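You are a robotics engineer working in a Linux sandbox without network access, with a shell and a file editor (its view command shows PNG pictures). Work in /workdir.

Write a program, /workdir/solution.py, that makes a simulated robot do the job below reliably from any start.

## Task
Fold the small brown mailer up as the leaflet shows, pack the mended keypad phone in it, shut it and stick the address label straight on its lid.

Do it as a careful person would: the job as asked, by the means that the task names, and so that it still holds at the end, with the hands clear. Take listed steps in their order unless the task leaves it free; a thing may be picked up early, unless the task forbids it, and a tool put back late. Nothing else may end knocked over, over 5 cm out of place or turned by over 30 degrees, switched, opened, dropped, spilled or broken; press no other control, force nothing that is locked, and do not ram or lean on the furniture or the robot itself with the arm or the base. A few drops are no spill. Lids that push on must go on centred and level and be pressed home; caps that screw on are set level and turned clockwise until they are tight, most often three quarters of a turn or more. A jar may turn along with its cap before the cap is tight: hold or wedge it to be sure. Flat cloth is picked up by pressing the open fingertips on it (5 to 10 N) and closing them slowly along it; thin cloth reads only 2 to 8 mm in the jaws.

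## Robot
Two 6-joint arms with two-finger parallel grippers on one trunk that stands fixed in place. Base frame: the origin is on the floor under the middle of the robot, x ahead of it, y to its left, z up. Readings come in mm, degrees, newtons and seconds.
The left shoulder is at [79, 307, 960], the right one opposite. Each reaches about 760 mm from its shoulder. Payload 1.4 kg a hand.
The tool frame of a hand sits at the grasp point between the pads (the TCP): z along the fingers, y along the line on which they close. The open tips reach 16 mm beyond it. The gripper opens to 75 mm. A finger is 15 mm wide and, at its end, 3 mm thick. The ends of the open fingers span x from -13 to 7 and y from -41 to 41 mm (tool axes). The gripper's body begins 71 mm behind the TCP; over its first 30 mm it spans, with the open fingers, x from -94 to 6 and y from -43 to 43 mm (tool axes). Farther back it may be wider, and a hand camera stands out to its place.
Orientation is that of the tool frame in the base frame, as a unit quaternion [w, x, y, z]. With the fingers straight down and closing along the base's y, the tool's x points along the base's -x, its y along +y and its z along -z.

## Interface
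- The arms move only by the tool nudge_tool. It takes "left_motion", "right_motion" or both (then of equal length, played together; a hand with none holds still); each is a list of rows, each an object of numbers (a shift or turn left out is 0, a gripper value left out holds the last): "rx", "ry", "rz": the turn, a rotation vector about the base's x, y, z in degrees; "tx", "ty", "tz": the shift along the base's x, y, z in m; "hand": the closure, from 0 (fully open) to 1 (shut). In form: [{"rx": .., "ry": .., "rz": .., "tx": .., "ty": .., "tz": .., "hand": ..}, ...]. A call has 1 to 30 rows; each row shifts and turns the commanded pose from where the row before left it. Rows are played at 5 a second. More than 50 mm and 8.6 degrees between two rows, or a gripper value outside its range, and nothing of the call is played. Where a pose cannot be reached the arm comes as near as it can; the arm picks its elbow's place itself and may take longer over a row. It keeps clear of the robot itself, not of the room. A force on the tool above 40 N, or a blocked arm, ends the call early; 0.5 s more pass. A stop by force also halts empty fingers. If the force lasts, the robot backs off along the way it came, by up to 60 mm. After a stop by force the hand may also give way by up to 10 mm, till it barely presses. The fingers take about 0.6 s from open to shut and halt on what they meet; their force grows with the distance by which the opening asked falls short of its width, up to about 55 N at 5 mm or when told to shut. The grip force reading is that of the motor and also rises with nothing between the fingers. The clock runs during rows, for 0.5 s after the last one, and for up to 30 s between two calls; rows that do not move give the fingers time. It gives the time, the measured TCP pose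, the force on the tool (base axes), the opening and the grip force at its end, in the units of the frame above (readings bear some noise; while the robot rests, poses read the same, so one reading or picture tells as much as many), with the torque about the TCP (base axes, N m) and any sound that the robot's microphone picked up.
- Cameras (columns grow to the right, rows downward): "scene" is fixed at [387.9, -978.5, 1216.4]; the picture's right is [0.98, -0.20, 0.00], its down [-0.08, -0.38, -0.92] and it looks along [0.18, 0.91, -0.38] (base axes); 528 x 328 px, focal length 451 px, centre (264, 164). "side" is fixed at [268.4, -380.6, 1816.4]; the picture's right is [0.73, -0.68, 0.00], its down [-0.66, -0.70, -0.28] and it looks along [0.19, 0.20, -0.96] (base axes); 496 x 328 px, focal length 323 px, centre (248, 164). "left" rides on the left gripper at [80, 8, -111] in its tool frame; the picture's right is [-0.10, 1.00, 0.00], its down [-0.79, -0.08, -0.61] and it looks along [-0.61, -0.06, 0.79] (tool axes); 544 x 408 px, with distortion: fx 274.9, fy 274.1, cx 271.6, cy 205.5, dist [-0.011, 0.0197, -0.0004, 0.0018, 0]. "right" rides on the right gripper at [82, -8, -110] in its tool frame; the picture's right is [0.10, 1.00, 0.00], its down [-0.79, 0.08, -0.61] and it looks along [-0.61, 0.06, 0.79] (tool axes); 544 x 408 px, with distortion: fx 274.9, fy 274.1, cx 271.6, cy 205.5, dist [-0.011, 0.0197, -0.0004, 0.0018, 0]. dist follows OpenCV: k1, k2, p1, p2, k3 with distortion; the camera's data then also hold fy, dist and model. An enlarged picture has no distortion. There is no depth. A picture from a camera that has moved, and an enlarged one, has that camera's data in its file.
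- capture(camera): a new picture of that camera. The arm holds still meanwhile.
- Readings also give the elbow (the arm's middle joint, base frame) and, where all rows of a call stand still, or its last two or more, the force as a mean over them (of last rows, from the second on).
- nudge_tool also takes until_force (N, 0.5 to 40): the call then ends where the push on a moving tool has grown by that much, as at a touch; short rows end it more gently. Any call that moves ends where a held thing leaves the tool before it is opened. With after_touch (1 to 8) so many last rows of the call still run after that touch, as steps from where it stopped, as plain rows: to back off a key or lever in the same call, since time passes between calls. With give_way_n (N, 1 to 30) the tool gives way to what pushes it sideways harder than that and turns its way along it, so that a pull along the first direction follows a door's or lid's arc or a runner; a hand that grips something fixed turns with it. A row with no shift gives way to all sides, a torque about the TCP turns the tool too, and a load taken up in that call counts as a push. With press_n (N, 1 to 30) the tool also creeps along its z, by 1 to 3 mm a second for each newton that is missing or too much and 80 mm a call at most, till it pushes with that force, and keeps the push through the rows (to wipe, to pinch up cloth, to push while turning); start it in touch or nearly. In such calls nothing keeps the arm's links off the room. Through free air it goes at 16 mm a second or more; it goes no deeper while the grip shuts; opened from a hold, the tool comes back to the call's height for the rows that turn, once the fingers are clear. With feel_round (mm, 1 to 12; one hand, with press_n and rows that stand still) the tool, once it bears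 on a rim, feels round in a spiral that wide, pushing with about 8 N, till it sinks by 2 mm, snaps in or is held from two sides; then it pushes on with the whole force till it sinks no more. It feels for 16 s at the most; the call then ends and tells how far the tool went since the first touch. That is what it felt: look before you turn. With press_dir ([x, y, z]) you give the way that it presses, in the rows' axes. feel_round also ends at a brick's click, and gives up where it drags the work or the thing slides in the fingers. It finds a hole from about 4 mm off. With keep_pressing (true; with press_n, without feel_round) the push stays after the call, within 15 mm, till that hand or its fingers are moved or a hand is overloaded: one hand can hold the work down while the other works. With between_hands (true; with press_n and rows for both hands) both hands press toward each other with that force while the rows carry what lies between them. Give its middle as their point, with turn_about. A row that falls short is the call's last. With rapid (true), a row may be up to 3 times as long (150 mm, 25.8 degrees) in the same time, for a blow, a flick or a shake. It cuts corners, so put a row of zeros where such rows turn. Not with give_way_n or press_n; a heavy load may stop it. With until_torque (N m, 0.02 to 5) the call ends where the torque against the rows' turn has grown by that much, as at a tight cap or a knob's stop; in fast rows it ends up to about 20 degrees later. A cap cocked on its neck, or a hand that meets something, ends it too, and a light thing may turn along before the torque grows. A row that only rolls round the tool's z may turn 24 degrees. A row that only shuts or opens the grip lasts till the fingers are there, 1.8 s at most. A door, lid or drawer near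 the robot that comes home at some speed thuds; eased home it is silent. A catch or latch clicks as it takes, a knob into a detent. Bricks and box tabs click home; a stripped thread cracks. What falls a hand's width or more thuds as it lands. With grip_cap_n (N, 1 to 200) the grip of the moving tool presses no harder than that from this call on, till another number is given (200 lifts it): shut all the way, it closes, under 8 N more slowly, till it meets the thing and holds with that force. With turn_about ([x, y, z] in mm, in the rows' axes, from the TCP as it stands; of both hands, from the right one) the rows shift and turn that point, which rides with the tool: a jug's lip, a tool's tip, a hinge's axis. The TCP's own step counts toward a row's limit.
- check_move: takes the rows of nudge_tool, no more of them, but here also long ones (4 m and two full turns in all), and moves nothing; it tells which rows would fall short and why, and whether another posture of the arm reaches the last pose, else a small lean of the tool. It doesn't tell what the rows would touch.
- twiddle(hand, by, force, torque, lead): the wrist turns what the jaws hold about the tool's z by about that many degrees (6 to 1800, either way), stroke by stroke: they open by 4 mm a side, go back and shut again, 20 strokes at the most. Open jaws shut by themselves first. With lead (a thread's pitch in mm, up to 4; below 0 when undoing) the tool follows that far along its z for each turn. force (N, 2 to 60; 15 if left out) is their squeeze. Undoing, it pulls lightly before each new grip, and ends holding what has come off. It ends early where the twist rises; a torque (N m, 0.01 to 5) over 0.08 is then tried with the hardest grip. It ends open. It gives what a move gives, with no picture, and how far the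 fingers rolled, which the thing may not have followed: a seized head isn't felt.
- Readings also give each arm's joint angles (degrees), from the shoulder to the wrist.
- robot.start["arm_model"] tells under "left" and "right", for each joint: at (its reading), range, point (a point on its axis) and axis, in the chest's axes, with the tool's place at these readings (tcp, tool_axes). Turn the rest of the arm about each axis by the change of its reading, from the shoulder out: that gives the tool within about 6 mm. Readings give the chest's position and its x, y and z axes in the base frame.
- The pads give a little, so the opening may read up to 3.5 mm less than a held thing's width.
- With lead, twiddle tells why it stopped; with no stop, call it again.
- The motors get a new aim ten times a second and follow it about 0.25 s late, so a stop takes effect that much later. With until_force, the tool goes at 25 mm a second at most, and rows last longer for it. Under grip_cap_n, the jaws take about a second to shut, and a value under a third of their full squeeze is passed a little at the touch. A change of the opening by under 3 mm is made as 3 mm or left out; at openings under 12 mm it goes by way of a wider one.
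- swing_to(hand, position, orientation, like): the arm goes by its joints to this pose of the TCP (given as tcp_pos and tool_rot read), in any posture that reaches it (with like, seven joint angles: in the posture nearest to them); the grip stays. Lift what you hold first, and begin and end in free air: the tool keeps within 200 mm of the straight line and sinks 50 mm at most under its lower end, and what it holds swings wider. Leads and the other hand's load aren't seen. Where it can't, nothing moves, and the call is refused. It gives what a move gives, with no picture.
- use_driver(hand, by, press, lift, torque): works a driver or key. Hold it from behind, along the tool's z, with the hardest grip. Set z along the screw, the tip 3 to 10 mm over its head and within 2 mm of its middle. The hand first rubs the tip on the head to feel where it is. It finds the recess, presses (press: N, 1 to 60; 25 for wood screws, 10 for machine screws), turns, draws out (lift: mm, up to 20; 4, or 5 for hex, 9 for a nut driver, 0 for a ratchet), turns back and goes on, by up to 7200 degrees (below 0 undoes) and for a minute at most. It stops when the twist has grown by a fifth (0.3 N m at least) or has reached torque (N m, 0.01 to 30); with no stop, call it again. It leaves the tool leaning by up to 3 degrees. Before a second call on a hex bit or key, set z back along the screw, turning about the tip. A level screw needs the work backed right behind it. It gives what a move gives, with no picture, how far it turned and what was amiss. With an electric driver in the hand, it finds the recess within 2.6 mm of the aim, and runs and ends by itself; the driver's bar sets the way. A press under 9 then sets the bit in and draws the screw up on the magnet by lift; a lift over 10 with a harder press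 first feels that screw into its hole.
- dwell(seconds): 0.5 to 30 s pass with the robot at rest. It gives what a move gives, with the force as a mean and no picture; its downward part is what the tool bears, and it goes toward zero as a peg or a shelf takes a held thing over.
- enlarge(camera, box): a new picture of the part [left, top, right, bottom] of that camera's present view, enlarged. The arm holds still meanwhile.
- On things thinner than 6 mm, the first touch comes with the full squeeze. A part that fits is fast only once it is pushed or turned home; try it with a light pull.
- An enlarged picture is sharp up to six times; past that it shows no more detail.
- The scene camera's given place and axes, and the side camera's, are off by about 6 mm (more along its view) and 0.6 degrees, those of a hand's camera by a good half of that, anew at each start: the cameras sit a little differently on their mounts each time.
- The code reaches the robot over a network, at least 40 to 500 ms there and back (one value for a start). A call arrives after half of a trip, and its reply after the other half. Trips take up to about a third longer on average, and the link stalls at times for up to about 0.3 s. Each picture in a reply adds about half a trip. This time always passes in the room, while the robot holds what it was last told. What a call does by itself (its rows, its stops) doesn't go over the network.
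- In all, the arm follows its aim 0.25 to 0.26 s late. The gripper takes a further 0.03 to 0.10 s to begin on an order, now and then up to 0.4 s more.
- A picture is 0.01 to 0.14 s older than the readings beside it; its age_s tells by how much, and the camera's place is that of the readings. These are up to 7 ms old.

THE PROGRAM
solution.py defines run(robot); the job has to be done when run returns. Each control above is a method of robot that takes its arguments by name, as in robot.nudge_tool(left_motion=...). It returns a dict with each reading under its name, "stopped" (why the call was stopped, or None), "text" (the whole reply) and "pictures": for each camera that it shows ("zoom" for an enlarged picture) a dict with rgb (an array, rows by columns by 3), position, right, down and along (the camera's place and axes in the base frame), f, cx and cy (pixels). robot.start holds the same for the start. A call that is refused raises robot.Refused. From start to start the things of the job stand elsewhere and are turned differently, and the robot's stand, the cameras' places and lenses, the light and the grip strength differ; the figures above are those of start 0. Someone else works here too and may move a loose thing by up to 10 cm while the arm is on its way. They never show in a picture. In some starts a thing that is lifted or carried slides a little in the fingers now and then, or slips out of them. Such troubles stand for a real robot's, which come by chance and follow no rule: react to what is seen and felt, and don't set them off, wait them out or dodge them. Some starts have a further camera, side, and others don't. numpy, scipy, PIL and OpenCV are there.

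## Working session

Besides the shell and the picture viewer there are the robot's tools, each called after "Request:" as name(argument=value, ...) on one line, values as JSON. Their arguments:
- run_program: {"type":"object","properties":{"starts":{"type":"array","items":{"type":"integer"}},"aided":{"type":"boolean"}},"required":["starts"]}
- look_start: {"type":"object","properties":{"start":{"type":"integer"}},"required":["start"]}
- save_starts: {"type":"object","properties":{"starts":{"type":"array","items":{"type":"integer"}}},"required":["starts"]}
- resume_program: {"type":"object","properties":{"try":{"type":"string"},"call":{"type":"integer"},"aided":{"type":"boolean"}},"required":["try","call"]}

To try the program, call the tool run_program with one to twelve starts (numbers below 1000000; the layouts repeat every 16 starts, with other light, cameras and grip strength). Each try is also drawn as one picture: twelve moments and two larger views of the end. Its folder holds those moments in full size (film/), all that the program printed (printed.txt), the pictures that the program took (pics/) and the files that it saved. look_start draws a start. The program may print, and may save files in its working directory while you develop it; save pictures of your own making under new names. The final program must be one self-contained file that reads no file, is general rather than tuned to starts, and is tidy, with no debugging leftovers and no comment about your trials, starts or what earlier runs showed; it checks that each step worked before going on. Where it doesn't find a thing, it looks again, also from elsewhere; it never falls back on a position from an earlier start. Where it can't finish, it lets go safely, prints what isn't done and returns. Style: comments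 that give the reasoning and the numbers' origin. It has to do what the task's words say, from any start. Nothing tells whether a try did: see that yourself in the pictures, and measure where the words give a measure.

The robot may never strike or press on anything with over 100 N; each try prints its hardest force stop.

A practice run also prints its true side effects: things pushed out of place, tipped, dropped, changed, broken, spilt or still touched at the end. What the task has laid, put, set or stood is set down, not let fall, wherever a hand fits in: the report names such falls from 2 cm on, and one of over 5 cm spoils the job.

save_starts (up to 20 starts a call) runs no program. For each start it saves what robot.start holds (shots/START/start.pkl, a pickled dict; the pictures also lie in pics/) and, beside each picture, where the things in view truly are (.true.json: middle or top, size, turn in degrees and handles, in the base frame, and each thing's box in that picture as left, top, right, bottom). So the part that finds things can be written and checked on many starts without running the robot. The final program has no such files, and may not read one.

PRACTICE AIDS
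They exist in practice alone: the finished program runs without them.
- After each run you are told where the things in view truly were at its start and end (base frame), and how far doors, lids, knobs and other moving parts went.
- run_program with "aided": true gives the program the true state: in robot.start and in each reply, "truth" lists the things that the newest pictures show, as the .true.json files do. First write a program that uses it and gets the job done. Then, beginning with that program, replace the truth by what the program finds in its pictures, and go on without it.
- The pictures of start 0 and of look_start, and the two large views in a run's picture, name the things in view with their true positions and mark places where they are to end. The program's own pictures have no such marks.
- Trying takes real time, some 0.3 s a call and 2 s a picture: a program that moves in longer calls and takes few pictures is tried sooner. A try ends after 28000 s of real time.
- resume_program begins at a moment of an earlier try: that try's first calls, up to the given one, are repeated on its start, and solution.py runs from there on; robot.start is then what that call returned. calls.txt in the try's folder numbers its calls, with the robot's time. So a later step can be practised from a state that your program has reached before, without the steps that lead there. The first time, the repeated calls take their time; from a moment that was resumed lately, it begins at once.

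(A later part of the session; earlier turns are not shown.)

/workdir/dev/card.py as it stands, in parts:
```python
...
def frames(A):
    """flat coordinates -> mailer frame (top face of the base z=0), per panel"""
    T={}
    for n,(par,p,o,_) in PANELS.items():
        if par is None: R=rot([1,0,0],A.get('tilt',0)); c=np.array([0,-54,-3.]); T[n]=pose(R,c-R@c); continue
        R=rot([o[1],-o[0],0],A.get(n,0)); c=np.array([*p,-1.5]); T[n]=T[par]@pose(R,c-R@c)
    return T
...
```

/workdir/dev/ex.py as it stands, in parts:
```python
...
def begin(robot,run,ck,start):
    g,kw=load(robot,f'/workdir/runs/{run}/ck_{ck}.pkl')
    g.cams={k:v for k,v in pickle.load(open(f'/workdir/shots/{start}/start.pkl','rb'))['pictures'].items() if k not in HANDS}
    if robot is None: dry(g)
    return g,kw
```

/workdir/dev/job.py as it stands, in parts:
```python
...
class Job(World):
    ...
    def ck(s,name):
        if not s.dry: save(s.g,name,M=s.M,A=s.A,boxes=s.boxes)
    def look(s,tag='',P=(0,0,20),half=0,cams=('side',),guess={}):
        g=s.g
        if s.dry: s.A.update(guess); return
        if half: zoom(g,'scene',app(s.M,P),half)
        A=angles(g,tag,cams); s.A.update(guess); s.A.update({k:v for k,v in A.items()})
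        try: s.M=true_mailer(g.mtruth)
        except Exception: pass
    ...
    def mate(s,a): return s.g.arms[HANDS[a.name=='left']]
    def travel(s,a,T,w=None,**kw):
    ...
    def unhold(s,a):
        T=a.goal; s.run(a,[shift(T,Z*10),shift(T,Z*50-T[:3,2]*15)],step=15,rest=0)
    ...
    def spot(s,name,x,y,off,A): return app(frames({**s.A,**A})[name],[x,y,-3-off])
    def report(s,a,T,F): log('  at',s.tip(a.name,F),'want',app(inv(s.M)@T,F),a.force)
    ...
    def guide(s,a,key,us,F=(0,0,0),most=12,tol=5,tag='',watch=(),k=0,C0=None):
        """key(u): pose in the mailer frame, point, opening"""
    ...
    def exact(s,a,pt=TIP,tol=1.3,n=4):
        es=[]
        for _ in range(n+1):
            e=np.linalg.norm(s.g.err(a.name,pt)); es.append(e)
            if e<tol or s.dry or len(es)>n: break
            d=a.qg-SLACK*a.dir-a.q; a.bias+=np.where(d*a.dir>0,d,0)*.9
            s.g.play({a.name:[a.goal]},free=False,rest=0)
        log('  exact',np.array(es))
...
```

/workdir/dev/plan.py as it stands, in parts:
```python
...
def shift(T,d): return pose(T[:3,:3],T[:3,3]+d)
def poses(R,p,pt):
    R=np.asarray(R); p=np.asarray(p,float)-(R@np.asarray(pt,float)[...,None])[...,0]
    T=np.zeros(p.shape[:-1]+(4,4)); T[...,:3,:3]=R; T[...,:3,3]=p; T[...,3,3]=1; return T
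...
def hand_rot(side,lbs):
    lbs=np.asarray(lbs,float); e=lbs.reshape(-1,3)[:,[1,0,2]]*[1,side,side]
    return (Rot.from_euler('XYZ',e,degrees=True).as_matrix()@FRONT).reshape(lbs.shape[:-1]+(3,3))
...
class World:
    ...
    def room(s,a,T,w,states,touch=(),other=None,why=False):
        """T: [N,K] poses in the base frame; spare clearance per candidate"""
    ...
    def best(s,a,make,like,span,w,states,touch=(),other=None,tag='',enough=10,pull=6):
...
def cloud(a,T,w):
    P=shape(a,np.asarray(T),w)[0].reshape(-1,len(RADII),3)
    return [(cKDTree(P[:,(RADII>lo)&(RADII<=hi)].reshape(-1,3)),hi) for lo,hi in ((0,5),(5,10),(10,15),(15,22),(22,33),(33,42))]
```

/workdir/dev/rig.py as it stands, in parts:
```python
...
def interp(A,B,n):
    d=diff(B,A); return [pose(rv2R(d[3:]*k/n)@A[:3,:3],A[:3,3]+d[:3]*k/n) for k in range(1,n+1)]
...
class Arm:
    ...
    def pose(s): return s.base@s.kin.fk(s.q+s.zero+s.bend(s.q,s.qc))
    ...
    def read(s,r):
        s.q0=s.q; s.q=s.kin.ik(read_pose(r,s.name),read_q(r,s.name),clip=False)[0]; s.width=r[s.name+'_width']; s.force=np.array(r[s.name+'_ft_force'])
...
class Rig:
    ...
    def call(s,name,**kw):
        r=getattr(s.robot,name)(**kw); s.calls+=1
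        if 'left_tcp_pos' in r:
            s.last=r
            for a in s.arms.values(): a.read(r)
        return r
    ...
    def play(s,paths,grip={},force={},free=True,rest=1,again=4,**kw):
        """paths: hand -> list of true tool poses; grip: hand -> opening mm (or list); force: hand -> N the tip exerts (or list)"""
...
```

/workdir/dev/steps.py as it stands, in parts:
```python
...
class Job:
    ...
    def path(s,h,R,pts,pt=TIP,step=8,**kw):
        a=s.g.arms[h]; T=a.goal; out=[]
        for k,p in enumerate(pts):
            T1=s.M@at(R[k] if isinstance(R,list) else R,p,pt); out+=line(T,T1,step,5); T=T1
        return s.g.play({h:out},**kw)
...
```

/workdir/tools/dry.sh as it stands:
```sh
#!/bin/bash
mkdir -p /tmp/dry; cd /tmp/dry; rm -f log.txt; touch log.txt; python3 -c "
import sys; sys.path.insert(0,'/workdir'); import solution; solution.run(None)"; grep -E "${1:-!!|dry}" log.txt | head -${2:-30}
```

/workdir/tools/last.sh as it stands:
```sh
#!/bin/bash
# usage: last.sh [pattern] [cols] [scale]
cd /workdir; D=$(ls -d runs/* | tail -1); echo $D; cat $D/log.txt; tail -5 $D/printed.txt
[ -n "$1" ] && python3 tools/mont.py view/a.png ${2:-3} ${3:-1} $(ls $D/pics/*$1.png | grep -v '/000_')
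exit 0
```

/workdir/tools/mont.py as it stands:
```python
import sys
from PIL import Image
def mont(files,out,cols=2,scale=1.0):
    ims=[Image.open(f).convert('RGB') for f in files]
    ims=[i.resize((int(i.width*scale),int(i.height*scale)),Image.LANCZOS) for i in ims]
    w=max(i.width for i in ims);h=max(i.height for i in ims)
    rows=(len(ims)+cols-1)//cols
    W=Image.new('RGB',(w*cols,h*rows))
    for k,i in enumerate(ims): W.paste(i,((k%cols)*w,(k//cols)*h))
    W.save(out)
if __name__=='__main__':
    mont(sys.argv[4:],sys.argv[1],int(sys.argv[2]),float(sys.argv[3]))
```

Request:
resume_program(try="060_start10", call=689, aided=true)

```text
start 10: the program ran to its end; ended at 1048 s after 46 calls; force stops 0; side effects: post box lid is still touched; post box front is still touched; picture: runs/061_start10/film.png
truly, at the start (base frame, mm): small brown mailer middle [401.0, 29.0, 741.0], turned -82.0 degrees; mended keypad phone middle [525.0, 246.0, 748.0], turned -43.0 degrees; small brown mailer inside top [405.0, 29.0, 743.0], turned -82.0 degrees; address label middle [524.0, -251.0, 815.0], turned -97.0 degrees; small brown mailer left inner wall middle [376.0, 199.0, 741.0], turned to 0.0 degrees (shut 90.0, open 0.0); small brown mailer left wall top middle [380.0, 172.0, 741.0], turned to 0.0 degrees (shut 90.0, open 0.0); label feeder middle [562.0, -256.0, 777.0], turned -97.0 degrees; small brown mailer left front ear middle [309.0, 130.0, 741.0], turned to -0.0 degrees (shut 90.0, open 0.0); small brown mailer left outer wall middle [384.0, 145.0, 741.0], turned to 0.0 degrees (shut 90.0, open 0.0); small brown mailer right inner wall middle [425.0, -141.0, 741.0], turned to 0.0 degrees (shut 90.0, open 0.0); small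 brown mailer right front ear middle [341.0, -94.0, 741.0], turned to -0.0 degrees (shut 90.0, open 0.0); small brown mailer right wall top middle [421.0, -115.0, 741.0], turned to 0.0 degrees (shut 90.0, open 0.0); small brown mailer left back ear middle [461.0, 151.0, 741.0], turned to 0.0 degrees (shut 90.0, open 0.0)
truly, at the end (base frame, mm): small brown mailer middle [408.0, 4.0, 741.0], turned -89.0 degrees; mended keypad phone middle [416.0, -9.0, 751.0], turned -94.0 degrees; small brown mailer inside top [412.0, 4.0, 743.0], turned -89.0 degrees; address label middle [524.0, -251.0, 815.0], turned -97.0 degrees; small brown mailer tuck flap middle [364.0, 3.0, 820.0], turned to 103.6 degrees (shut 90.0, open 0.0); small brown mailer lid middle [415.0, 4.0, 815.0], turned to 59.6 degrees (shut 90.0, open 0.0); small brown mailer front wall middle [354.0, 3.0, 765.0], turned to 89.7 degrees (shut 90.0, open 0.0); small brown mailer right lid wing middle [406.0, -79.0, 800.0], turned to 87.5 degrees (shut 90.0, open 0.0); small brown mailer left lid wing middle [404.0, 86.0, 800.0], turned to 87.5 degrees (shut 90.0, open 0.0); small brown mailer right wall top middle [409.0, -86.0, 790.0], turned to 77.0 degrees (shut 90.0, open 0.0); small brown mailer back wall middle [461.0, 4.0, 766.0], turned to 91.6 degrees (shut 90.0, open 0.0); small brown mailer left wall top middle [407.0, 94.0, 790.0], turned to 77.4 degrees (shut 90.0, open 0.0); small brown mailer right front ear middle [378.0, -87.0, 764.0], turned to 89.5 degrees (shut 90.0, open 0.0); small brown mailer right inner wall middle [409.0, -83.0, 767.0], turned to 102.0 degrees (shut 90.0, open 0.0); small brown mailer left inner wall middle [407.0, 90.0, 767.0], turned to 101.5 degrees (shut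 90.0, open 0.0); small brown mailer right outer wall middle [409.0, -90.0, 766.0], turned to 89.6 degrees (shut 90.0, open 0.0)
truly, parts that move: small brown mailer left inner wall turns from 90 (shut) to 0 (open) degrees: 0 at the start, 0 to 101.5 on the way, 101.5 at the end; small brown mailer left wall top turns from 90 (shut) to 0 (open) degrees: 0 at the start, 0 to 77.4 on the way, 77.4 at the end; small brown mailer left front ear turns from 90 (shut) to 0 (open) degrees: -0 at the start, -0 to -0 on the way, -0 at the end; small brown mailer left outer wall turns from 90 (shut) to 0 (open) degrees: 0 at the start, 0 to 89.6 on the way, 89.6 at the end; small brown mailer right inner wall turns from 90 (shut) to 0 (open) degrees: 0 at the start, 0 to 102 on the way, 102 at the end; small brown mailer right front ear turns from 90 (shut) to 0 (open) degrees: -0 at the start, -0 to 90 on the way, 89.5 at the end; small brown mailer right wall top turns from 90 (shut) to 0 (open) degrees: 0 at the start, 0 to 77 on the way, 77 at the end; small brown mailer left back ear turns from 90 (shut) to 0 (open) degrees: 0 at the start, 0 to 89.5 on the way, 89.5 at the end
```

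```bash
cd /workdir && tools/last.sh zoom 4 0.65 | grep -v plan | sed 's/ | seen.*//' | sed -E 's/ [LR](in|top|out|bear|fear)=[0-9]+//g' | cut -c1-330
```

```text
runs/061_start10
  exact [4.4 1.5]
  guide 2.0:F0,-2 e-0,7 w1 | 3.0:F0,-1 e-1,3 w-0
   [u 3 #696] ([416.0, 5.0, 741.0], -90.0, 0) Lwing=81 Rwing=81 back=90 front=90 lid=-1 tuck=113
  guide 4.0:F0,-1 e-0,-0 w0
   [u 4 #699] ([417.0, 5.0, 741.0], -90.0, 0) Lwing=81 Rwing=81 back=90 front=90 tuck=117
  guide 5.0:F-0,-1 e1,-3 w1
   [u 5 #702] ([417.0, 5.0, 741.0], -90.0, 0) Lwing=81 Rwing=81 back=90 front=90 lid=1 tuck=138
  guide 6.0:F0,-1 e1,-7 w-2 | 6.0:F0,-2 e-4,-5 w-1 | 6.0:F0,-3 e-1,-2 w-1
   [u 6 #707] ([417.0, 5.0, 741.0], -90.0, 0) Lwing=81 Rwing=81 back=90 front=90 tuck=159
  guide 
5.0
   [flat #710] ([419.0, 5.0, 741.0], -90.0, 0) Lwing=81 Rwing=81 back=90 front=90 lid=4 tuck=172
== checkpoint clamped call 711 t 1031.7
  room {'tuck': 6, 'lid': 6, 'front': 17}
  at [  7.8  30.9 126.1] want [  8.4  39.3 123.1] [ 3.6 -2.7  7.3]
  w 5.0 0.0
   [u 1 #714] ([419.0, 5.0, 741.0], -90.0, 0) Lwing=81 Rwing=81 back=91 front=90 lid=14 tuck=172
== checkpoint u1 call 714 t 1033.2
  at [  6.   19.1 117.1] want [  8.4  20.3 117.3] [ 4.1 -2.8  4.3]
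  w 8.4 7.970865865122072
   [u 2 #717] ([415.0, 5.0, 741.0], -90.0, 0) Lwing=81 Rwing=81 back=91 front=90 lid=23 tuck=168
== checkpoint u2 call 717 t 1035.4
  at [  6.    8.8 111.7] want [  8.4   5.2 108.1] [ 3.8 -2.5  1.9]
  w 14.1 13.905536910077608
   [u 3 #720] ([411.0, 5.0, 741.0], -90.0, 0) Lwing=82 Rwing=81 back=91 front=90 lid=29 tuck=160
== checkpoint u3 call 720 t 1037.8
  at [  5.8   0.1 105.5] want [ 8.4 -6.5 96.7] [ 4.2 -1.3  3.5]
  w 18.7 20.05674201442344
   [u 4 #723] ([411.0, 6.0, 741.0], -90.0, 0) Lwing=84 Rwing=84 back=91 front=90 lid=37 tuck=153
== checkpoint u4 call 723 t 1039.5
  at [ 6.  -9.  93.3] want [  8.4 -14.3  85.6] [0.5 0.6 6.3]
  w 23.0 24.293079287462152
   [u 5 #726] ([411.0, 5.0, 741.0], -90.0, 0) Lwing=87 Rwing=87 back=91 front=90 lid=49 tuck=147
== checkpoint u5 call 726 t 1041.7
  at [  5.6 -17.9  78.1] want [  8.4 -19.6  74.6] [ 0.  -0.3  5.7]
  w 26.4 26.779716258468753
   [u 6 #729] ([411.0, 5.0, 741.0], -90.0, 0) Lwing=87 Rwing=87 back=91 front=90 lid=63 tuck=140
== checkpoint u6 call 729 t 1043.5
  at [  5.3 -22.3  64.5] want [  8.4 -22.8  64.2] [0.7 0.3 5.2]
  w 27.4 28.37068810930991
   [u 7 #732] ([411.0, 5.0, 741.0], -90.0, 0) Lwing=88 Rwing=88 back=91 front=90 lid=75 tuck=137
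== checkpoint u7 call 732 t 1045.8
  at [ 8.4 -9.8 79.3] want [  8.4 -23.1  62.8] [0.8 0.1 1. ]
  w 55.7 56.03655038793305
   [u 8 #735] ([408.0, 4.0, 741.0], -89.0, 0) Lwing=87 Rwing=87 back=91 front=89 lid=59 tuck=103
== checkpoint u8 call 735 t 1047.5
```

View /workdir/view/a.png

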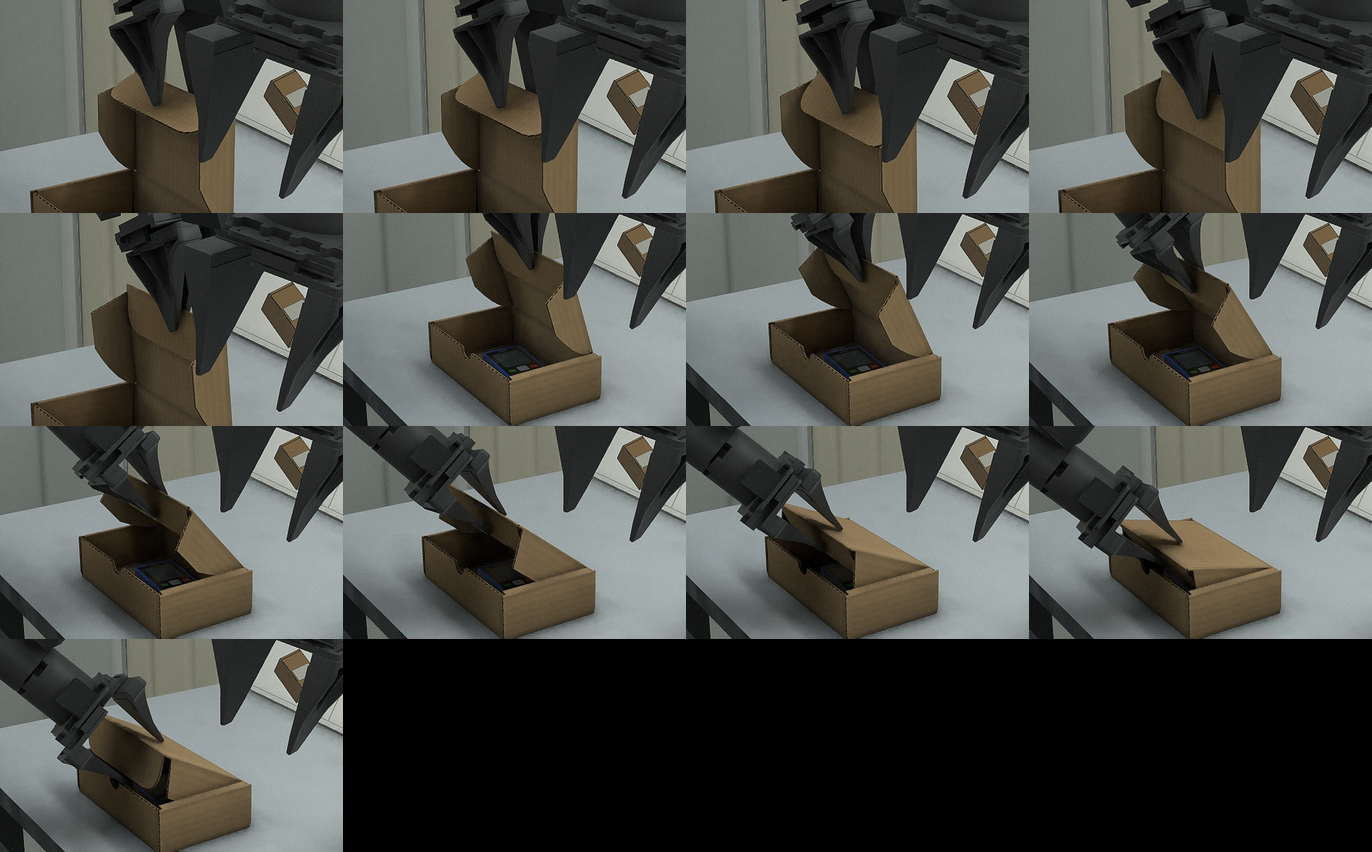

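```bash
cd /workdir && python3 - <<'E'
s=open('dev/job.py').read()
s+='''    def press_home(s,a,tilt0=42):
        M=s.M; L=inv(M)@a.goal; sg=np.sign(L[1,1]); w0=a.width; P=app(L,TIP+[0,sg*w0/2,0]); C=(0,0,50); R0=rot([1,0,0],-tilt0)@L[:3,:3]
        # tilt, opening, sink, force
        K=np.array([[tilt0,w0,0,2.5],[28,30,0,3],[15,37,0,3],[6,46,2,3],[6,60,8,4],[6,60,16,7],[6,60,16,15]],float)
        def key(u):
            k=[np.interp(u,np.arange(len(K)),c) for c in K.T]; pt=TIP+[0,sg*k[1]/2,0]; return at(rot([1,0,0],k[0])@R0,P-Z*k[2],pt),pt,k[1],k[3]
        for u in range(1,len(K)):
            ks=[key(v) for v in (u-.67,u-.33,u)]
            s.g.play({a.name:[M@k[0] for k in ks]},grip={a.name:[k[2] for k in ks]},force={a.name:[[0,0,-k[3],*k[1]] for k in ks]},free=False); s.report(a,M@ks[-1][0],ks[-1][1]); s.look('u %d'%u,C,45); s.M=M; s.ck('p%d'%u)
            if not s.dry and s.A['lid']<66: return
        s.g.call('dwell',seconds=5)
        s.g.play({a.name:[a.goal]*3},force={a.name:[[0,0,-n] for n in (8,3,0)]},free=False,rest=0); s.run(a,[shift(a.goal,Z*70)],step=8); s.look('let go',C,45); s.ck('shut')
'''
open('dev/job.py','w').write(s)
E
cat > solution.py <<'E'
import sys; sys.path.insert(0,'/workdir/dev')
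from job import *
def run(robot):
    g,kw=begin(robot,'061_start10','u7',10); s=j=Job(g,**kw); o=g.right; a=g.left
    s.press_home(a)
E
tools/dry.sh 'plan|!!|room|aim|want|dry| w '
```

```text
  at [  9.7 -23.6  64. ] want [  8.4 -23.9  63.1] [0. 0. 0.]
  at [ 10.1 -23.5  64.7] want [  8.4 -23.9  63.1] [0. 0. 0.]
  at [ 10.  -23.6  62.4] want [  8.4 -23.9  61.1] [0. 0. 0.]
  at [  7.7 -22.7  56.2] want [  8.4 -23.9  55.1] [0. 0. 0.]
  at [  8.2 -22.1  48.8] want [  8.4 -23.9  47.1] [0. 0. 0.]
  at [  9.5 -20.5  50.3] want [  8.4 -23.9  47.1] [0. 0. 0.]
```

Request:
resume_program(try="061_start10", call=732, aided=true)

```text
start 10: the program ran to its end; ended at 1067 s after 23 calls; force stops 0; side effects: none; picture: runs/062_start10/film.png
truly, at the start (base frame, mm): small brown mailer middle [401.0, 29.0, 741.0], turned -82.0 degrees; mended keypad phone middle [525.0, 246.0, 748.0], turned -43.0 degrees; small brown mailer inside top [405.0, 29.0, 743.0], turned -82.0 degrees; address label middle [524.0, -251.0, 815.0], turned -97.0 degrees; small brown mailer left inner wall middle [376.0, 199.0, 741.0], turned to 0.0 degrees (shut 90.0, open 0.0); small brown mailer left wall top middle [380.0, 172.0, 741.0], turned to 0.0 degrees (shut 90.0, open 0.0); label feeder middle [562.0, -256.0, 777.0], turned -97.0 degrees; small brown mailer left front ear middle [309.0, 130.0, 741.0], turned to -0.0 degrees (shut 90.0, open 0.0); small brown mailer left outer wall middle [384.0, 145.0, 741.0], turned to 0.0 degrees (shut 90.0, open 0.0); small brown mailer right inner wall middle [425.0, -141.0, 741.0], turned to 0.0 degrees (shut 90.0, open 0.0); small brown mailer right front ear middle [341.0, -94.0, 741.0], turned to -0.0 degrees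 (shut 90.0, open 0.0); small brown mailer right wall top middle [421.0, -115.0, 741.0], turned to 0.0 degrees (shut 90.0, open 0.0); small brown mailer left back ear middle [461.0, 151.0, 741.0], turned to 0.0 degrees (shut 90.0, open 0.0)
truly, at the end (base frame, mm): small brown mailer middle [403.0, 6.0, 741.0], turned -90.0 degrees; mended keypad phone middle [410.0, -7.0, 751.0], turned -95.0 degrees; address label middle [524.0, -251.0, 815.0], turned -97.0 degrees; small brown mailer tuck flap middle [359.0, 6.0, 821.0], turned to 103.3 degrees (shut 90.0, open 0.0); small brown mailer lid middle [410.0, 6.0, 815.0], turned to 59.4 degrees (shut 90.0, open 0.0); small brown mailer front wall middle [349.0, 6.0, 765.0], turned to 89.4 degrees (shut 90.0, open 0.0); small brown mailer right lid wing middle [401.0, -76.0, 801.0], turned to 87.5 degrees (shut 90.0, open 0.0); small brown mailer left lid wing middle [401.0, 89.0, 801.0], turned to 87.5 degrees (shut 90.0, open 0.0); small brown mailer right wall top middle [403.0, -84.0, 790.0], turned to 76.9 degrees (shut 90.0, open 0.0); small brown mailer left wall top middle [403.0, 96.0, 790.0], turned to 77.4 degrees (shut 90.0, open 0.0); small brown mailer right front ear middle [372.0, -84.0, 764.0], turned to 89.5 degrees (shut 90.0, open 0.0); small brown mailer right inner wall middle [403.0, -80.0, 767.0], turned to 102.0 degrees (shut 90.0, open 0.0); small brown mailer left inner wall middle [403.0, 93.0, 767.0], turned to 101.5 degrees (shut 90.0, open 0.0); small brown mailer back wall middle [457.0, 6.0, 766.0], turned to 91.3 degrees (shut 90.0, open 0.0); small brown mailer right outer wall middle [403.0, -87.0, 766.0], turned to 89.6 degrees (shut 90.0, open 0.0); small brown mailer left outer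 wall middle [403.0, 100.0, 766.0], turned to 89.6 degrees (shut 90.0, open 0.0)
truly, parts that move: small brown mailer left inner wall turns from 90 (shut) to 0 (open) degrees: 0 at the start, 0 to 101.5 on the way, 101.5 at the end; small brown mailer left wall top turns from 90 (shut) to 0 (open) degrees: 0 at the start, 0 to 77.4 on the way, 77.4 at the end; small brown mailer left front ear turns from 90 (shut) to 0 (open) degrees: -0 at the start, -0 to -0 on the way, -0 at the end; small brown mailer left outer wall turns from 90 (shut) to 0 (open) degrees: 0 at the start, 0 to 89.6 on the way, 89.6 at the end; small brown mailer right inner wall turns from 90 (shut) to 0 (open) degrees: 0 at the start, 0 to 102 on the way, 102 at the end; small brown mailer right front ear turns from 90 (shut) to 0 (open) degrees: -0 at the start, -0 to 89.5 on the way, 89.5 at the end; small brown mailer right wall top turns from 90 (shut) to 0 (open) degrees: 0 at the start, 0 to 77 on the way, 76.9 at the end; small brown mailer left back ear turns from 90 (shut) to 0 (open) degrees: 0 at the start, 0 to 0 on the way, 0 at the end
```

```bash
cd /workdir && tools/last.sh zoom 4 0.65 | grep -v plan | sed 's/ | seen.*//' | sed -E 's/ [LR](in|top|out|bear|fear)=[0-9]+//g' | cut -c1-330
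```

```text
runs/062_start10
  at [  7.5 -20.3  65.7] want [  8.4 -23.9  63.1] [ 0.8  0.2 -1.2]
   [u 1 #735] ([412.0, 4.0, 741.0], -90.0, 0) Lwing=88 Rwing=88 back=91 front=90 lid=75 tuck=134
== checkpoint p1 call 735 t 1048.0
  at [  8.1 -19.7  65.7] want [  8.4 -23.9  63.1] [-2.5  3.7  1.7]
   [u 2 #738] ([411.0, 4.0, 741.0], -90.0, 0) Lwing=88 Rwing=88 back=91 front=90 lid=75 tuck=117
== checkpoint p2 call 738 t 1049.8
  at [  8.2 -19.   63.2] want [  8.4 -23.9  61.1] [-3.3  3.   2.6]
   [u 3 #741] ([409.0, 5.0, 741.0], -90.0, 0) Lwing=88 Rwing=88 back=91 front=90 lid=77 tuck=103
== checkpoint p3 call 741 t 1051.5
  at [  5.4 -23.8  53.1] want [  8.4 -23.9  55.1] [1.3 0.  5.1]
   [u 4 #744] ([404.0, 6.0, 741.0], -90.0, 0) Lwing=88 Rwing=88 back=91 front=90 lid=85 tuck=103
== checkpoint p4 call 744 t 1053.3
  at [  5.6 -24.8  46.6] want [  8.4 -23.9  47.1] [ 0.7  0.5 10.3]
   [u 5 #747] ([404.0, 7.0, 741.0], -90.0, 0) Lwing=88 Rwing=88 back=91 front=89 lid=91 tuck=103
== checkpoint p5 call 747 t 1055.0
  at [  5.6 -25.   45.9] want [  8.4 -23.9  47.1] [-2.5  3.5 16.8]
   [u 6 #750] ([404.0, 7.0, 741.0], -90.0, 0) Lwing=88 Rwing=88 back=91 front=89 lid=91 tuck=103
== checkpoint p6 call 750 t 1056.7
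   [let go #755] ([403.0, 6.0, 741.0], -90.0, 0) Lwing=87 Rwing=87 back=91 front=89 lid=59 tuck=103
== checkpoint shut call 755 t 1066.7
```

View /workdir/view/a.png

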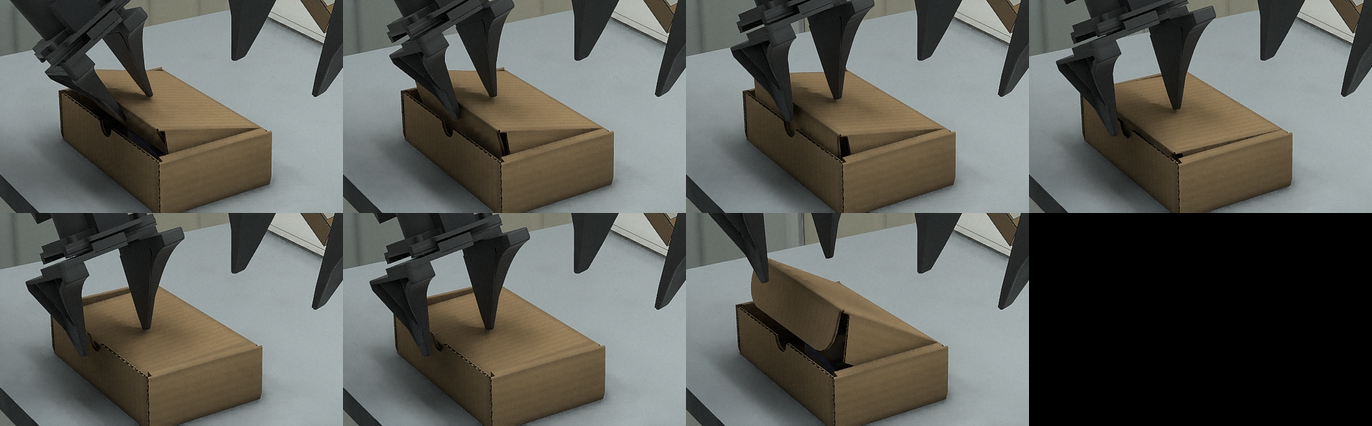

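```bash
cd /workdir && python3 - <<'E'
s=open('dev/job.py').read()
s+='''    def vee(s,a,r=24,X=8,th=118):
        b=s.A['tuck']; l0=s.A.get('lid',0); X=X*a.side; C=(0,20,110); o=s.mate(a); M=s.M; R=M[:3,:3]
        # lid, tuck, stand-off, gap behind the lid, force, its lean to the back
        K=np.array([[l0,b,30,14,0,0],[l0,b,8,14,0,0],[0,max(75,b),1,14,2,5],[3,max(95,b+8),1,12,4,10],[12,108,0,7,5.5,16],[24,th,0,0,6,22]],float)
        def key(u,x):
            k=[np.interp(u,np.arange(len(K)),c) for c in K.T]; A={'lid':k[0],'tuck':k[1]}; q=s.spot('tuck',X,207+r,k[2],A); Rh=hand_rot(-a.side,[x[0],x[1],90]); sg=np.sign(Rh[1,1])
            n=frames({**s.A,**A})['lid'][:3,2]; p=s.spot('lid',X,207,k[3],A); w=((p-q)@n)/(sg*Rh[:,1]@n); pt=TIP+[0,-sg*w/2,0]
            return at(Rh,q,pt),pt,w,A,k[4]*np.array([0,np.sin(k[5]*RAD),-np.cos(k[5]*RAD)])
        us=np.arange(len(K)); W=np.array([key(u,(0,0))[2] for u in us])
        T,x=s.best(a,lambda x:np.array([[key(u,v)[0] for u in us] for v in x]),[10,-8],[15,12],W,[{**s.A,**key(u,(0,0))[3]} for u in us],('tuck','lid'),cloud(o,[o.goal],o.width),tag='vee')
        s.travel(a,T[0],key(0,x)[2],grip_cap_n=40,rest=0); s.run(a,T[1:2],step=10,free=True,w=key(1,x)[2]); s.exact(a,key(1,x)[1],2,2)
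        for u in us[2:]:
            ks=[key(v,x) for v in (u-.67,u-.33,u)]
            s.g.play({a.name:[M@k[0] for k in ks]},grip={a.name:[k[2] for k in ks]},force={a.name:[[*(R@k[4]),*k[1]] for k in ks]},free=False); s.report(a,M@ks[-1][0],ks[-1][1]); log('  w',a.width,ks[-1][2]); s.look('u %d'%u,C,45); s.M=M
        s.ck('vee'); G=ks[-1][0]; w=ks[-1][2]-2; l1=K[-1,0]; c=np.array([0,54,46.5]); l=l1
        carry=lambda l:pose(rot([1,0,0],l-l1),c-rot([1,0,0],l-l1)@c)@G
        log('  room',s.room(a,M@np.array([[carry(l) for l in (30,50,76)]]),w,[{**s.A,'lid':l,'tuck':th} for l in (30,50,76)],('lid','tuck','front'),why=True))
        for l2,N in ((30,3.5),(42,3.2),(54,3),(64,2.5),(76,3)):
            s.g.play({a.name:[M@carry(v) for v in np.linspace(l,l2,4)[1:]]},grip={a.name:w},force={a.name:-Z*N},free=False); l=l2; s.report(a,M@carry(l),TIP); log('  w',a.width); s.look('lid %d'%l,(0,0,70),50); s.M=M; s.ck('l%d'%l)
            if not s.dry and (s.A['lid']<l-16 or s.A['tuck']<103): return
        return l-l1
'''
s=s.replace("K=np.array([[tilt0,w0,0,2.5],[28,30,0,3],[15,37,0,3],[6,46,2,3],[6,60,8,4],[6,60,16,7],[6,60,16,15]],float)","K=np.array([[tilt0,w0,0,3],[30,w0+2,0,3],[15,w0+9,0,3],[6,44,2,3],[6,56,8,4],[6,56,16,7],[6,56,16,15]],float)")
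open('dev/job.py','w').write(s)
E
cat > solution.py <<'E'
import sys; sys.path.insert(0,'/workdir/dev')
from job import *
def run(robot):
    g,kw=begin(robot,'059_start10','tuck',10); s=j=Job(g,**kw); o=g.right; a=g.left
    s.unhold(o); s.travel(o,poses(rot(Z,-90)@hand_rot(1,[10,0,20]),[260,-400,960],TIP)); s.look('free',(0,0,80),70); s.ck('free')
    t=s.vee(a)
    if t: s.press_home(a,t)
E
tools/dry.sh 'plan|!!|room|aim|want|dry| w '
```

```text
  plan vee left [25  4] {'reach': -2, 'lid': 16, 'back': 17}
  !! travel left {'reach': -2, 'tuck': 10, 'front': 16}
  at [  7.1  34.8 160.1] want [  8.   34.3 160.5] [0. 0. 0.]
  w 38.18046039698807 38.18046039698807
  at [  7.4  27.2 150.9] want [  8.  27. 151.] [0. 0. 0.]
  w 37.64949716749009 37.64949716749009
  at [  8.1  12.4 139.3] want [  8.   13.1 139.2] [0. 0. 0.]
  w 32.02761083711675 32.02761083711675
  at [  8.9  -4.4 125.5] want [  8.   -2.5 125.4] [0. 0. 0.]
  w 24.742982503505225 24.742982503505228
  room {'front': 16, 'lid': 19, 'tuck': 20}
  at [  7.1   2.4 121. ] want [  8.    1.8 121.3] [0. 0. 0.]
  w 22.742982503505228
  at [  7.1 -11.7 108.6] want [  8.  -12.6 108.8] [0. 0. 0.]
  w 22.742982503505228
  at [  7.2 -23.1  93.6] want [  8.  -24.1  93.6] [0. 0. 0.]
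  w 22.742982503505228
  at [  7.5 -29.9  80.4] want [  8.  -31.1  79.3] [0. 0. 0.]
  w 22.742982503505228
  at [  7.6 -34.7  62.3] want [  8.  -36.   60.9] [0. 0. 0.]
  w 22.742982503505228
  at [  9.4 -29.4  71.2] want [  8.  -29.7  70.3] [0. 0. 0.]
  at [  9.7 -29.3  71.8] want [  8.  -29.7  70.3] [0. 0. 0.]
  at [  9.7 -29.5  69.6] want [  8.  -29.7  68.3] [0. 0. 0.]
  at [  7.5 -28.5  63.4] want [  8.  -29.7  62.3] [0. 0. 0.]
  at [  8.  -27.8  56. ] want [  8.  -29.7  54.3] [0. 0. 0.]
  at [  9.5 -26.2  57.6] want [  8.  -29.7  54.3] [0. 0. 0.]
```

```bash
cd /workdir && sed -i 's/\[6,56,8,4\],\[6,56,16,7\],\[6,56,16,15\]/[6,56,10,4],[6,56,P[2]-48,7],[6,56,P[2]-48,15]/' dev/job.py && tools/dry.sh 'plan|!!|room|aim|want|dry' | tail -3
```

```text
  at [  7.5 -28.5  61.4] want [  8.  -29.7  60.3] [0. 0. 0.]
  at [  8.1 -27.8  49.7] want [  8.  -29.7  48. ] [0. 0. 0.]
  at [  9.5 -26.2  51.3] want [  8.  -29.7  48. ] [0. 0. 0.]
```

Request:
resume_program(try="059_start10", call=658, aided=true)

```text
start 10: the program ran to its end; ended at 998 s after 27 calls; force stops 0; side effects: post box lid is still touched; post box flap is still touched; picture: runs/063_start10/film.png
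truly, at the start (base frame, mm): small brown mailer middle [401.0, 29.0, 741.0], turned -82.0 degrees; mended keypad phone middle [525.0, 246.0, 748.0], turned -43.0 degrees; small brown mailer inside top [405.0, 29.0, 743.0], turned -82.0 degrees; address label middle [524.0, -251.0, 815.0], turned -97.0 degrees; small brown mailer left inner wall middle [376.0, 199.0, 741.0], turned to 0.0 degrees (shut 90.0, open 0.0); small brown mailer left wall top middle [380.0, 172.0, 741.0], turned to 0.0 degrees (shut 90.0, open 0.0); label feeder middle [562.0, -256.0, 777.0], turned -97.0 degrees; small brown mailer left front ear middle [309.0, 130.0, 741.0], turned to -0.0 degrees (shut 90.0, open 0.0); small brown mailer left outer wall middle [384.0, 145.0, 741.0], turned to 0.0 degrees (shut 90.0, open 0.0); small brown mailer right inner wall middle [425.0, -141.0, 741.0], turned to 0.0 degrees (shut 90.0, open 0.0); small brown mailer right front ear middle [341.0, -94.0, 741.0], turned to -0.0 degrees (shut 90.0, open 0.0); small brown mailer right wall top middle [421.0, -115.0, 741.0], turned to 0.0 degrees (shut 90.0, open 0.0); small brown mailer left back ear middle [461.0, 151.0, 741.0], turned to 0.0 degrees (shut 90.0, open 0.0)
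truly, at the end (base frame, mm): small brown mailer middle [420.0, 4.0, 741.0], turned -89.0 degrees; mended keypad phone middle [426.0, -9.0, 751.0], turned -94.0 degrees; small brown mailer inside top [424.0, 4.0, 743.0], turned -89.0 degrees; address label middle [524.0, -251.0, 815.0], turned -97.0 degrees; small brown mailer tuck flap middle [377.0, 3.0, 830.0], turned to 98.4 degrees (shut 90.0, open 0.0); small brown mailer lid middle [429.0, 4.0, 819.0], turned to 54.3 degrees (shut 90.0, open 0.0); small brown mailer front wall middle [366.0, 4.0, 765.0], turned to 90.4 degrees (shut 90.0, open 0.0); small brown mailer left lid wing middle [417.0, 87.0, 806.0], turned to 87.3 degrees (shut 90.0, open 0.0); small brown mailer right lid wing middle [419.0, -79.0, 806.0], turned to 87.3 degrees (shut 90.0, open 0.0); small brown mailer left wall top middle [419.0, 94.0, 790.0], turned to 77.4 degrees (shut 90.0, open 0.0); small brown mailer right wall top middle [421.0, -86.0, 790.0], turned to 77.0 degrees (shut 90.0, open 0.0); small brown mailer back wall middle [473.0, 5.0, 766.0], turned to 91.6 degrees (shut 90.0, open 0.0); small brown mailer left inner wall middle [419.0, 91.0, 767.0], turned to 101.5 degrees (shut 90.0, open 0.0); small brown mailer right front ear middle [391.0, -86.0, 764.0], turned to 89.5 degrees (shut 90.0, open 0.0); small brown mailer right inner wall middle [421.0, -82.0, 767.0], turned to 102.0 degrees (shut 90.0, open 0.0); small brown mailer left outer wall middle [419.0, 98.0, 766.0], turned to 89.6 degrees (shut 90.0, open 0.0)
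truly, parts that move: small brown mailer left inner wall turns from 90 (shut) to 0 (open) degrees: 0 at the start, 0 to 101.5 on the way, 101.5 at the end; small brown mailer left wall top turns from 90 (shut) to 0 (open) degrees: 0 at the start, 0 to 77.4 on the way, 77.4 at the end; small brown mailer left front ear turns from 90 (shut) to 0 (open) degrees: -0 at the start, -0 to -0 on the way, -0 at the end; small brown mailer left outer wall turns from 90 (shut) to 0 (open) degrees: 0 at the start, 0 to 89.6 on the way, 89.6 at the end; small brown mailer right inner wall turns from 90 (shut) to 0 (open) degrees: 0 at the start, 0 to 102 on the way, 102 at the end; small brown mailer right front ear turns from 90 (shut) to 0 (open) degrees: -0 at the start, -0 to 90 on the way, 89.5 at the end; small brown mailer right wall top turns from 90 (shut) to 0 (open) degrees: 0 at the start, 0 to 77 on the way, 77 at the end; small brown mailer left back ear turns from 90 (shut) to 0 (open) degrees: 0 at the start, 0 to 89.5 on the way, 89.5 at the end
```

```bash
cd /workdir && tools/last.sh zoom 4 0.65 | grep -v plan | sed 's/ | seen.*//' | sed -E 's/ [LR](in|top|out|bear|fear)=[0-9]+//g' | cut -c1-330
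```

```text
runs/063_start10
  !! off its command right [-0.8 -2.5 -0.2 -0.5  0.3 -2.8]
   [free #662] ([416.0, 5.0, 741.0], -90.0, 0) Lwing=81 Rwing=81 back=89 front=90 lid=-4 tuck=55
== checkpoint free call 662 t 977.5
  !! travel left {'reach': -2, 'tuck': 10, 'front': 16}
  !! off its command left [-0.4  2.5 -3.   6.5 -2.  -1. ]
  exact [3.5 2.6 2.1]
  at [  6.3  39.2 163.7] want [  8.   34.3 160.5] [ 6.9 -3.9  4.9]
  w 37.8 38.18046039698807
   [u 2 #669] ([416.0, 5.0, 741.0], -90.0, 0) Lwing=81 Rwing=81 back=90 tuck=65
  at [  6.4  32.5 155.8] want [  8.   24.4 150.5] [ 6.2 -3.7  6.1]
  w 37.8 37.632293691676374
   [u 3 #672] ([416.0, 5.0, 741.0], -90.0, 0) Lwing=81 Rwing=81 back=90 front=90 lid=2 tuck=86
  at [  6.2  19.1 148.1] want [  8.   10.6 138.5] [ 4.3 -2.5  8.2]
  w 31.8 32.10128942463359
   [u 4 #675] ([416.0, 5.0, 741.0], -90.0, 0) Lwing=81 Rwing=81 back=90 front=90 lid=9 tuck=98
  at [  6.6   1.7 135.1] want [  8.   -4.7 124.4] [ 2.  -1.3  9.9]
  w 25.2 24.896385323561223
   [u 5 #678] ([416.0, 5.0, 741.0], -90.0, 0) Lwing=81 Rwing=81 back=91 front=90 lid=21 tuck=114
== checkpoint vee call 678 t 992.9
  room {'front': 16, 'lid': 20, 'tuck': 21}
  note#679 stopped in row 4 (left hand): the held thing left the tool; the commanded pose is now the measured one
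  at [  6.7  -4.  123.6] want [  8.   -0.2 120. ] [-7.2  4.2  7.1]
  w 22.8
   [lid 30 #682] ([419.0, 4.0, 741.0], -89.0, 0) Lwing=81 Rwing=81 back=91 front=90 lid=31 tuck=107
== checkpoint l30 call 682 t 996.3
  at [  6.6 -28.9  96. ] want [  8.  -14.3 107.2] [ 3.  -3.6  3.5]
  w 22.9
   [lid 42 #685] ([420.0, 4.0, 741.0], -89.0, 0) Lwing=87 Rwing=87 back=91 front=90 lid=54 tuck=98
== checkpoint l42 call 685 t 998.1
```

View /workdir/view/a.png

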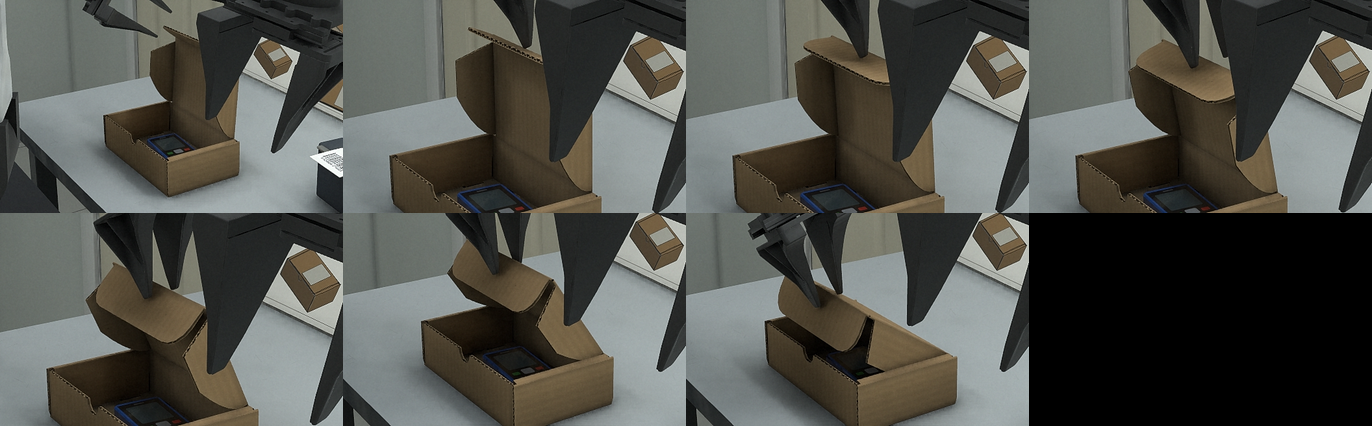

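```bash
cd /workdir && python3 - <<'E'
s=open('dev/job.py').read()
i=s.index('    def vee(')
s=s[:i]+'''    def vee(s,a,r=30,X=8,th=130):
        b=s.A['tuck']; l0=s.A.get('lid',0); X=X*a.side; C=(0,20,110); o=s.mate(a); M=s.M; R=M[:3,:3]
        # lid, tuck, stand-off, gap behind the lid, r, more tilt
        K=np.array([[l0,b,22,14,r+3,16],[l0,b,7,14,r+3,10],[4,max(70,b),1,14,r+1,4],[7,max(92,b+8),1,12,r,0],[12,112,0,7,r,0],[20,th,0,0,r,0]],float)
        def key(u,x):
            k=[np.interp(u,np.arange(len(K)),c) for c in K.T]; A={'lid':k[0],'tuck':k[1]}; q=s.spot('tuck',X,207+k[4],k[2],A); Rh=hand_rot(-a.side,[x[0],x[1]+k[5],90]); sg=np.sign(Rh[1,1])
            n=frames({**s.A,**A})['lid'][:3,2]; p=s.spot('lid',X,207,k[3],A); w=((p-q)@n)/(sg*Rh[:,1]@n); pt=TIP+[0,-sg*w/2,0]
            return at(Rh,q,pt),pt,w,A
        us=np.arange(len(K)); W=np.array([key(u,(0,0))[2] for u in us])
        T,x=s.best(a,lambda x:np.array([[key(u,v)[0] for u in us] for v in x]),[10,-8],[15,12],W,[{**s.A,**key(u,(0,0))[3]} for u in us],('tuck','lid'),cloud(o,[o.goal],o.width),tag='vee')
        along=lambda u:key(u,x)[:3]
        s.travel(a,T[0],along(0)[2],grip_cap_n=40,rest=0); s.run(a,T[1:2],step=10,free=True,w=along(1)[2]); s.exact(a,along(1)[1],2,2)
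        F=s.guide(a,along,[1,2,3,4,5],R.T@(-Z*2),most=14,tol=3.5,k=1,watch=(2,3,4,5),C0=C); s.M=M
        s.ck('vee'); G,_,w=along(5); w-=3; l1=K[-1,0]; c=np.array([0,54,46.5]); l=l1
        carry=lambda l:pose(rot([1,0,0],l-l1),c-rot([1,0,0],l-l1)@c)@G
        log('  room',s.room(a,M@np.array([[carry(l) for l in (30,50,76)]]),w,[{**s.A,'lid':l,'tuck':th} for l in (30,50,76)],('lid','tuck','front'),why=True))
        s.g.play({a.name:[a.goal]*2},grip={a.name:w},force={a.name:R@F},free=False,rest=0)
        for l2,N in ((35,3.2),(55,2.4),(76,2.5)):
            s.g.play({a.name:[M@carry(v) for v in np.linspace(l,l2,5)[1:]]},force={a.name:-Z*N},free=False); l=l2; s.report(a,M@carry(l),TIP); log('  w',a.width); s.look('lid %d'%l,(0,0,70),50); s.M=M; s.ck('l%d'%l)
            if not s.dry and (s.A['lid']<l-16 or s.A['tuck']<103): return
        return l-l1
'''
open('dev/job.py','w').write(s)
E
cat > solution.py <<'E'
import sys; sys.path.insert(0,'/workdir/dev')
from job import *
def run(robot):
    g,kw=begin(robot,'063_start10','free',10); s=j=Job(g,**kw); o=g.right; a=g.left
    t=s.vee(a)
    if t: s.press_home(a,t)
E
tools/dry.sh 'plan|!!|room|aim|want|dry| w '
```

```text
  plan vee left [19  0] {'reach': 10, 'lid': 15, 'Lwing': 17}
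  room {'front': 16, 'lid': 16, 'tuck': 17}
  at [  6.9   0.2 108.5] want [  8.   -0.6 108.8] [0. 0. 0.]
  w 23.961999349851588
  at [  6.9 -17.7  86.1] want [  8.  -18.6  86.3] [0. 0. 0.]
  w 23.961999349851588
  at [  7.4 -26.8  58.8] want [  8.  -28.   57.7] [0. 0. 0.]
  w 23.961999349851588
  at [  9.2 -21.1  68.2] want [  8.  -21.3  67.6] [0. 0. 0.]
  at [  9.5 -21.   68.9] want [  8.  -21.3  67.6] [0. 0. 0.]
  at [  9.4 -21.2  66.7] want [  8.  -21.3  65.6] [0. 0. 0.]
  at [  7.3 -20.2  58.6] want [  8.  -21.3  57.6] [0. 0. 0.]
  at [  7.5 -19.8  49.4] want [  8.  -21.3  48. ] [0. 0. 0.]
  at [  8.4 -18.7  50.5] want [  8.  -21.3  48. ] [0. 0. 0.]
```

Request:
resume_program(try="063_start10", call=662, aided=true)

```text
start 10: the program ran to its end; ended at 1023 s after 50 calls; force stops 0; side effects: none; picture: runs/064_start10/film.png
truly, at the start (base frame, mm): small brown mailer middle [401.0, 29.0, 741.0], turned -82.0 degrees; mended keypad phone middle [525.0, 246.0, 748.0], turned -43.0 degrees; small brown mailer inside top [405.0, 29.0, 743.0], turned -82.0 degrees; address label middle [524.0, -251.0, 815.0], turned -97.0 degrees; small brown mailer left inner wall middle [376.0, 199.0, 741.0], turned to 0.0 degrees (shut 90.0, open 0.0); small brown mailer left wall top middle [380.0, 172.0, 741.0], turned to 0.0 degrees (shut 90.0, open 0.0); label feeder middle [562.0, -256.0, 777.0], turned -97.0 degrees; small brown mailer left front ear middle [309.0, 130.0, 741.0], turned to -0.0 degrees (shut 90.0, open 0.0); small brown mailer left outer wall middle [384.0, 145.0, 741.0], turned to 0.0 degrees (shut 90.0, open 0.0); small brown mailer right inner wall middle [425.0, -141.0, 741.0], turned to 0.0 degrees (shut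 90.0, open 0.0); small brown mailer right front ear middle [341.0, -94.0, 741.0], turned to -0.0 degrees (shut 90.0, open 0.0); small brown mailer right wall top middle [421.0, -115.0, 741.0], turned to 0.0 degrees (shut 90.0, open 0.0); small brown mailer left back ear middle [461.0, 151.0, 741.0], turned to 0.0 degrees (shut 90.0, open 0.0)
truly, at the end (base frame, mm): small brown mailer middle [415.0, 4.0, 741.0], turned -90.0 degrees; mended keypad phone middle [421.0, -8.0, 751.0], turned -95.0 degrees; small brown mailer inside top [419.0, 4.0, 743.0], turned -90.0 degrees; address label middle [524.0, -251.0, 815.0], turned -97.0 degrees; small brown mailer lid middle [416.0, 4.0, 787.0], turned to 91.0 degrees (shut 90.0, open 0.0); small brown mailer front wall middle [361.0, 4.0, 765.0], turned to 89.0 degrees (shut 90.0, open 0.0); small brown mailer tuck flap middle [364.0, 4.0, 764.0], turned to 88.4 degrees (shut 90.0, open 0.0); small brown mailer right wall top middle [415.0, -86.0, 790.0], turned to 77.0 degrees (shut 90.0, open 0.0); small brown mailer left wall top middle [415.0, 94.0, 790.0], turned to 77.4 degrees (shut 90.0, open 0.0); small brown mailer right lid wing middle [415.0, -79.0, 770.0], turned to 88.7 degrees (shut 90.0, open 0.0); small brown mailer right front ear middle [384.0, -86.0, 765.0], turned to 89.5 degrees (shut 90.0, open 0.0); small brown mailer left lid wing middle [415.0, 86.0, 770.0], turned to 88.7 degrees (shut 90.0, open 0.0); small brown mailer right inner wall middle [415.0, -83.0, 767.0], turned to 102.0 degrees (shut 90.0, open 0.0); small brown mailer left inner wall middle [415.0, 90.0, 767.0], turned to 101.5 degrees (shut 90.0, open 0.0); small brown mailer back wall middle [469.0, 4.0, 766.0], turned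 to 91.5 degrees (shut 90.0, open 0.0); small brown mailer right outer wall middle [415.0, -90.0, 766.0], turned to 89.6 degrees (shut 90.0, open 0.0)
truly, parts that move: small brown mailer left inner wall turns from 90 (shut) to 0 (open) degrees: 0 at the start, 0 to 101.5 on the way, 101.5 at the end; small brown mailer left wall top turns from 90 (shut) to 0 (open) degrees: 0 at the start, 0 to 77.4 on the way, 77.4 at the end; small brown mailer left front ear turns from 90 (shut) to 0 (open) degrees: -0 at the start, -0 to -0 on the way, -0 at the end; small brown mailer left outer wall turns from 90 (shut) to 0 (open) degrees: 0 at the start, 0 to 89.6 on the way, 89.6 at the end; small brown mailer right inner wall turns from 90 (shut) to 0 (open) degrees: 0 at the start, 0 to 102 on the way, 102 at the end; small brown mailer right front ear turns from 90 (shut) to 0 (open) degrees: -0 at the start, -0 to 90 on the way, 89.5 at the end; small brown mailer right wall top turns from 90 (shut) to 0 (open) degrees: 0 at the start, 0 to 77 on the way, 77 at the end; small brown mailer left back ear turns from 90 (shut) to 0 (open) degrees: 0 at the start, 0 to 89.5 on the way, 89.5 at the end
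```

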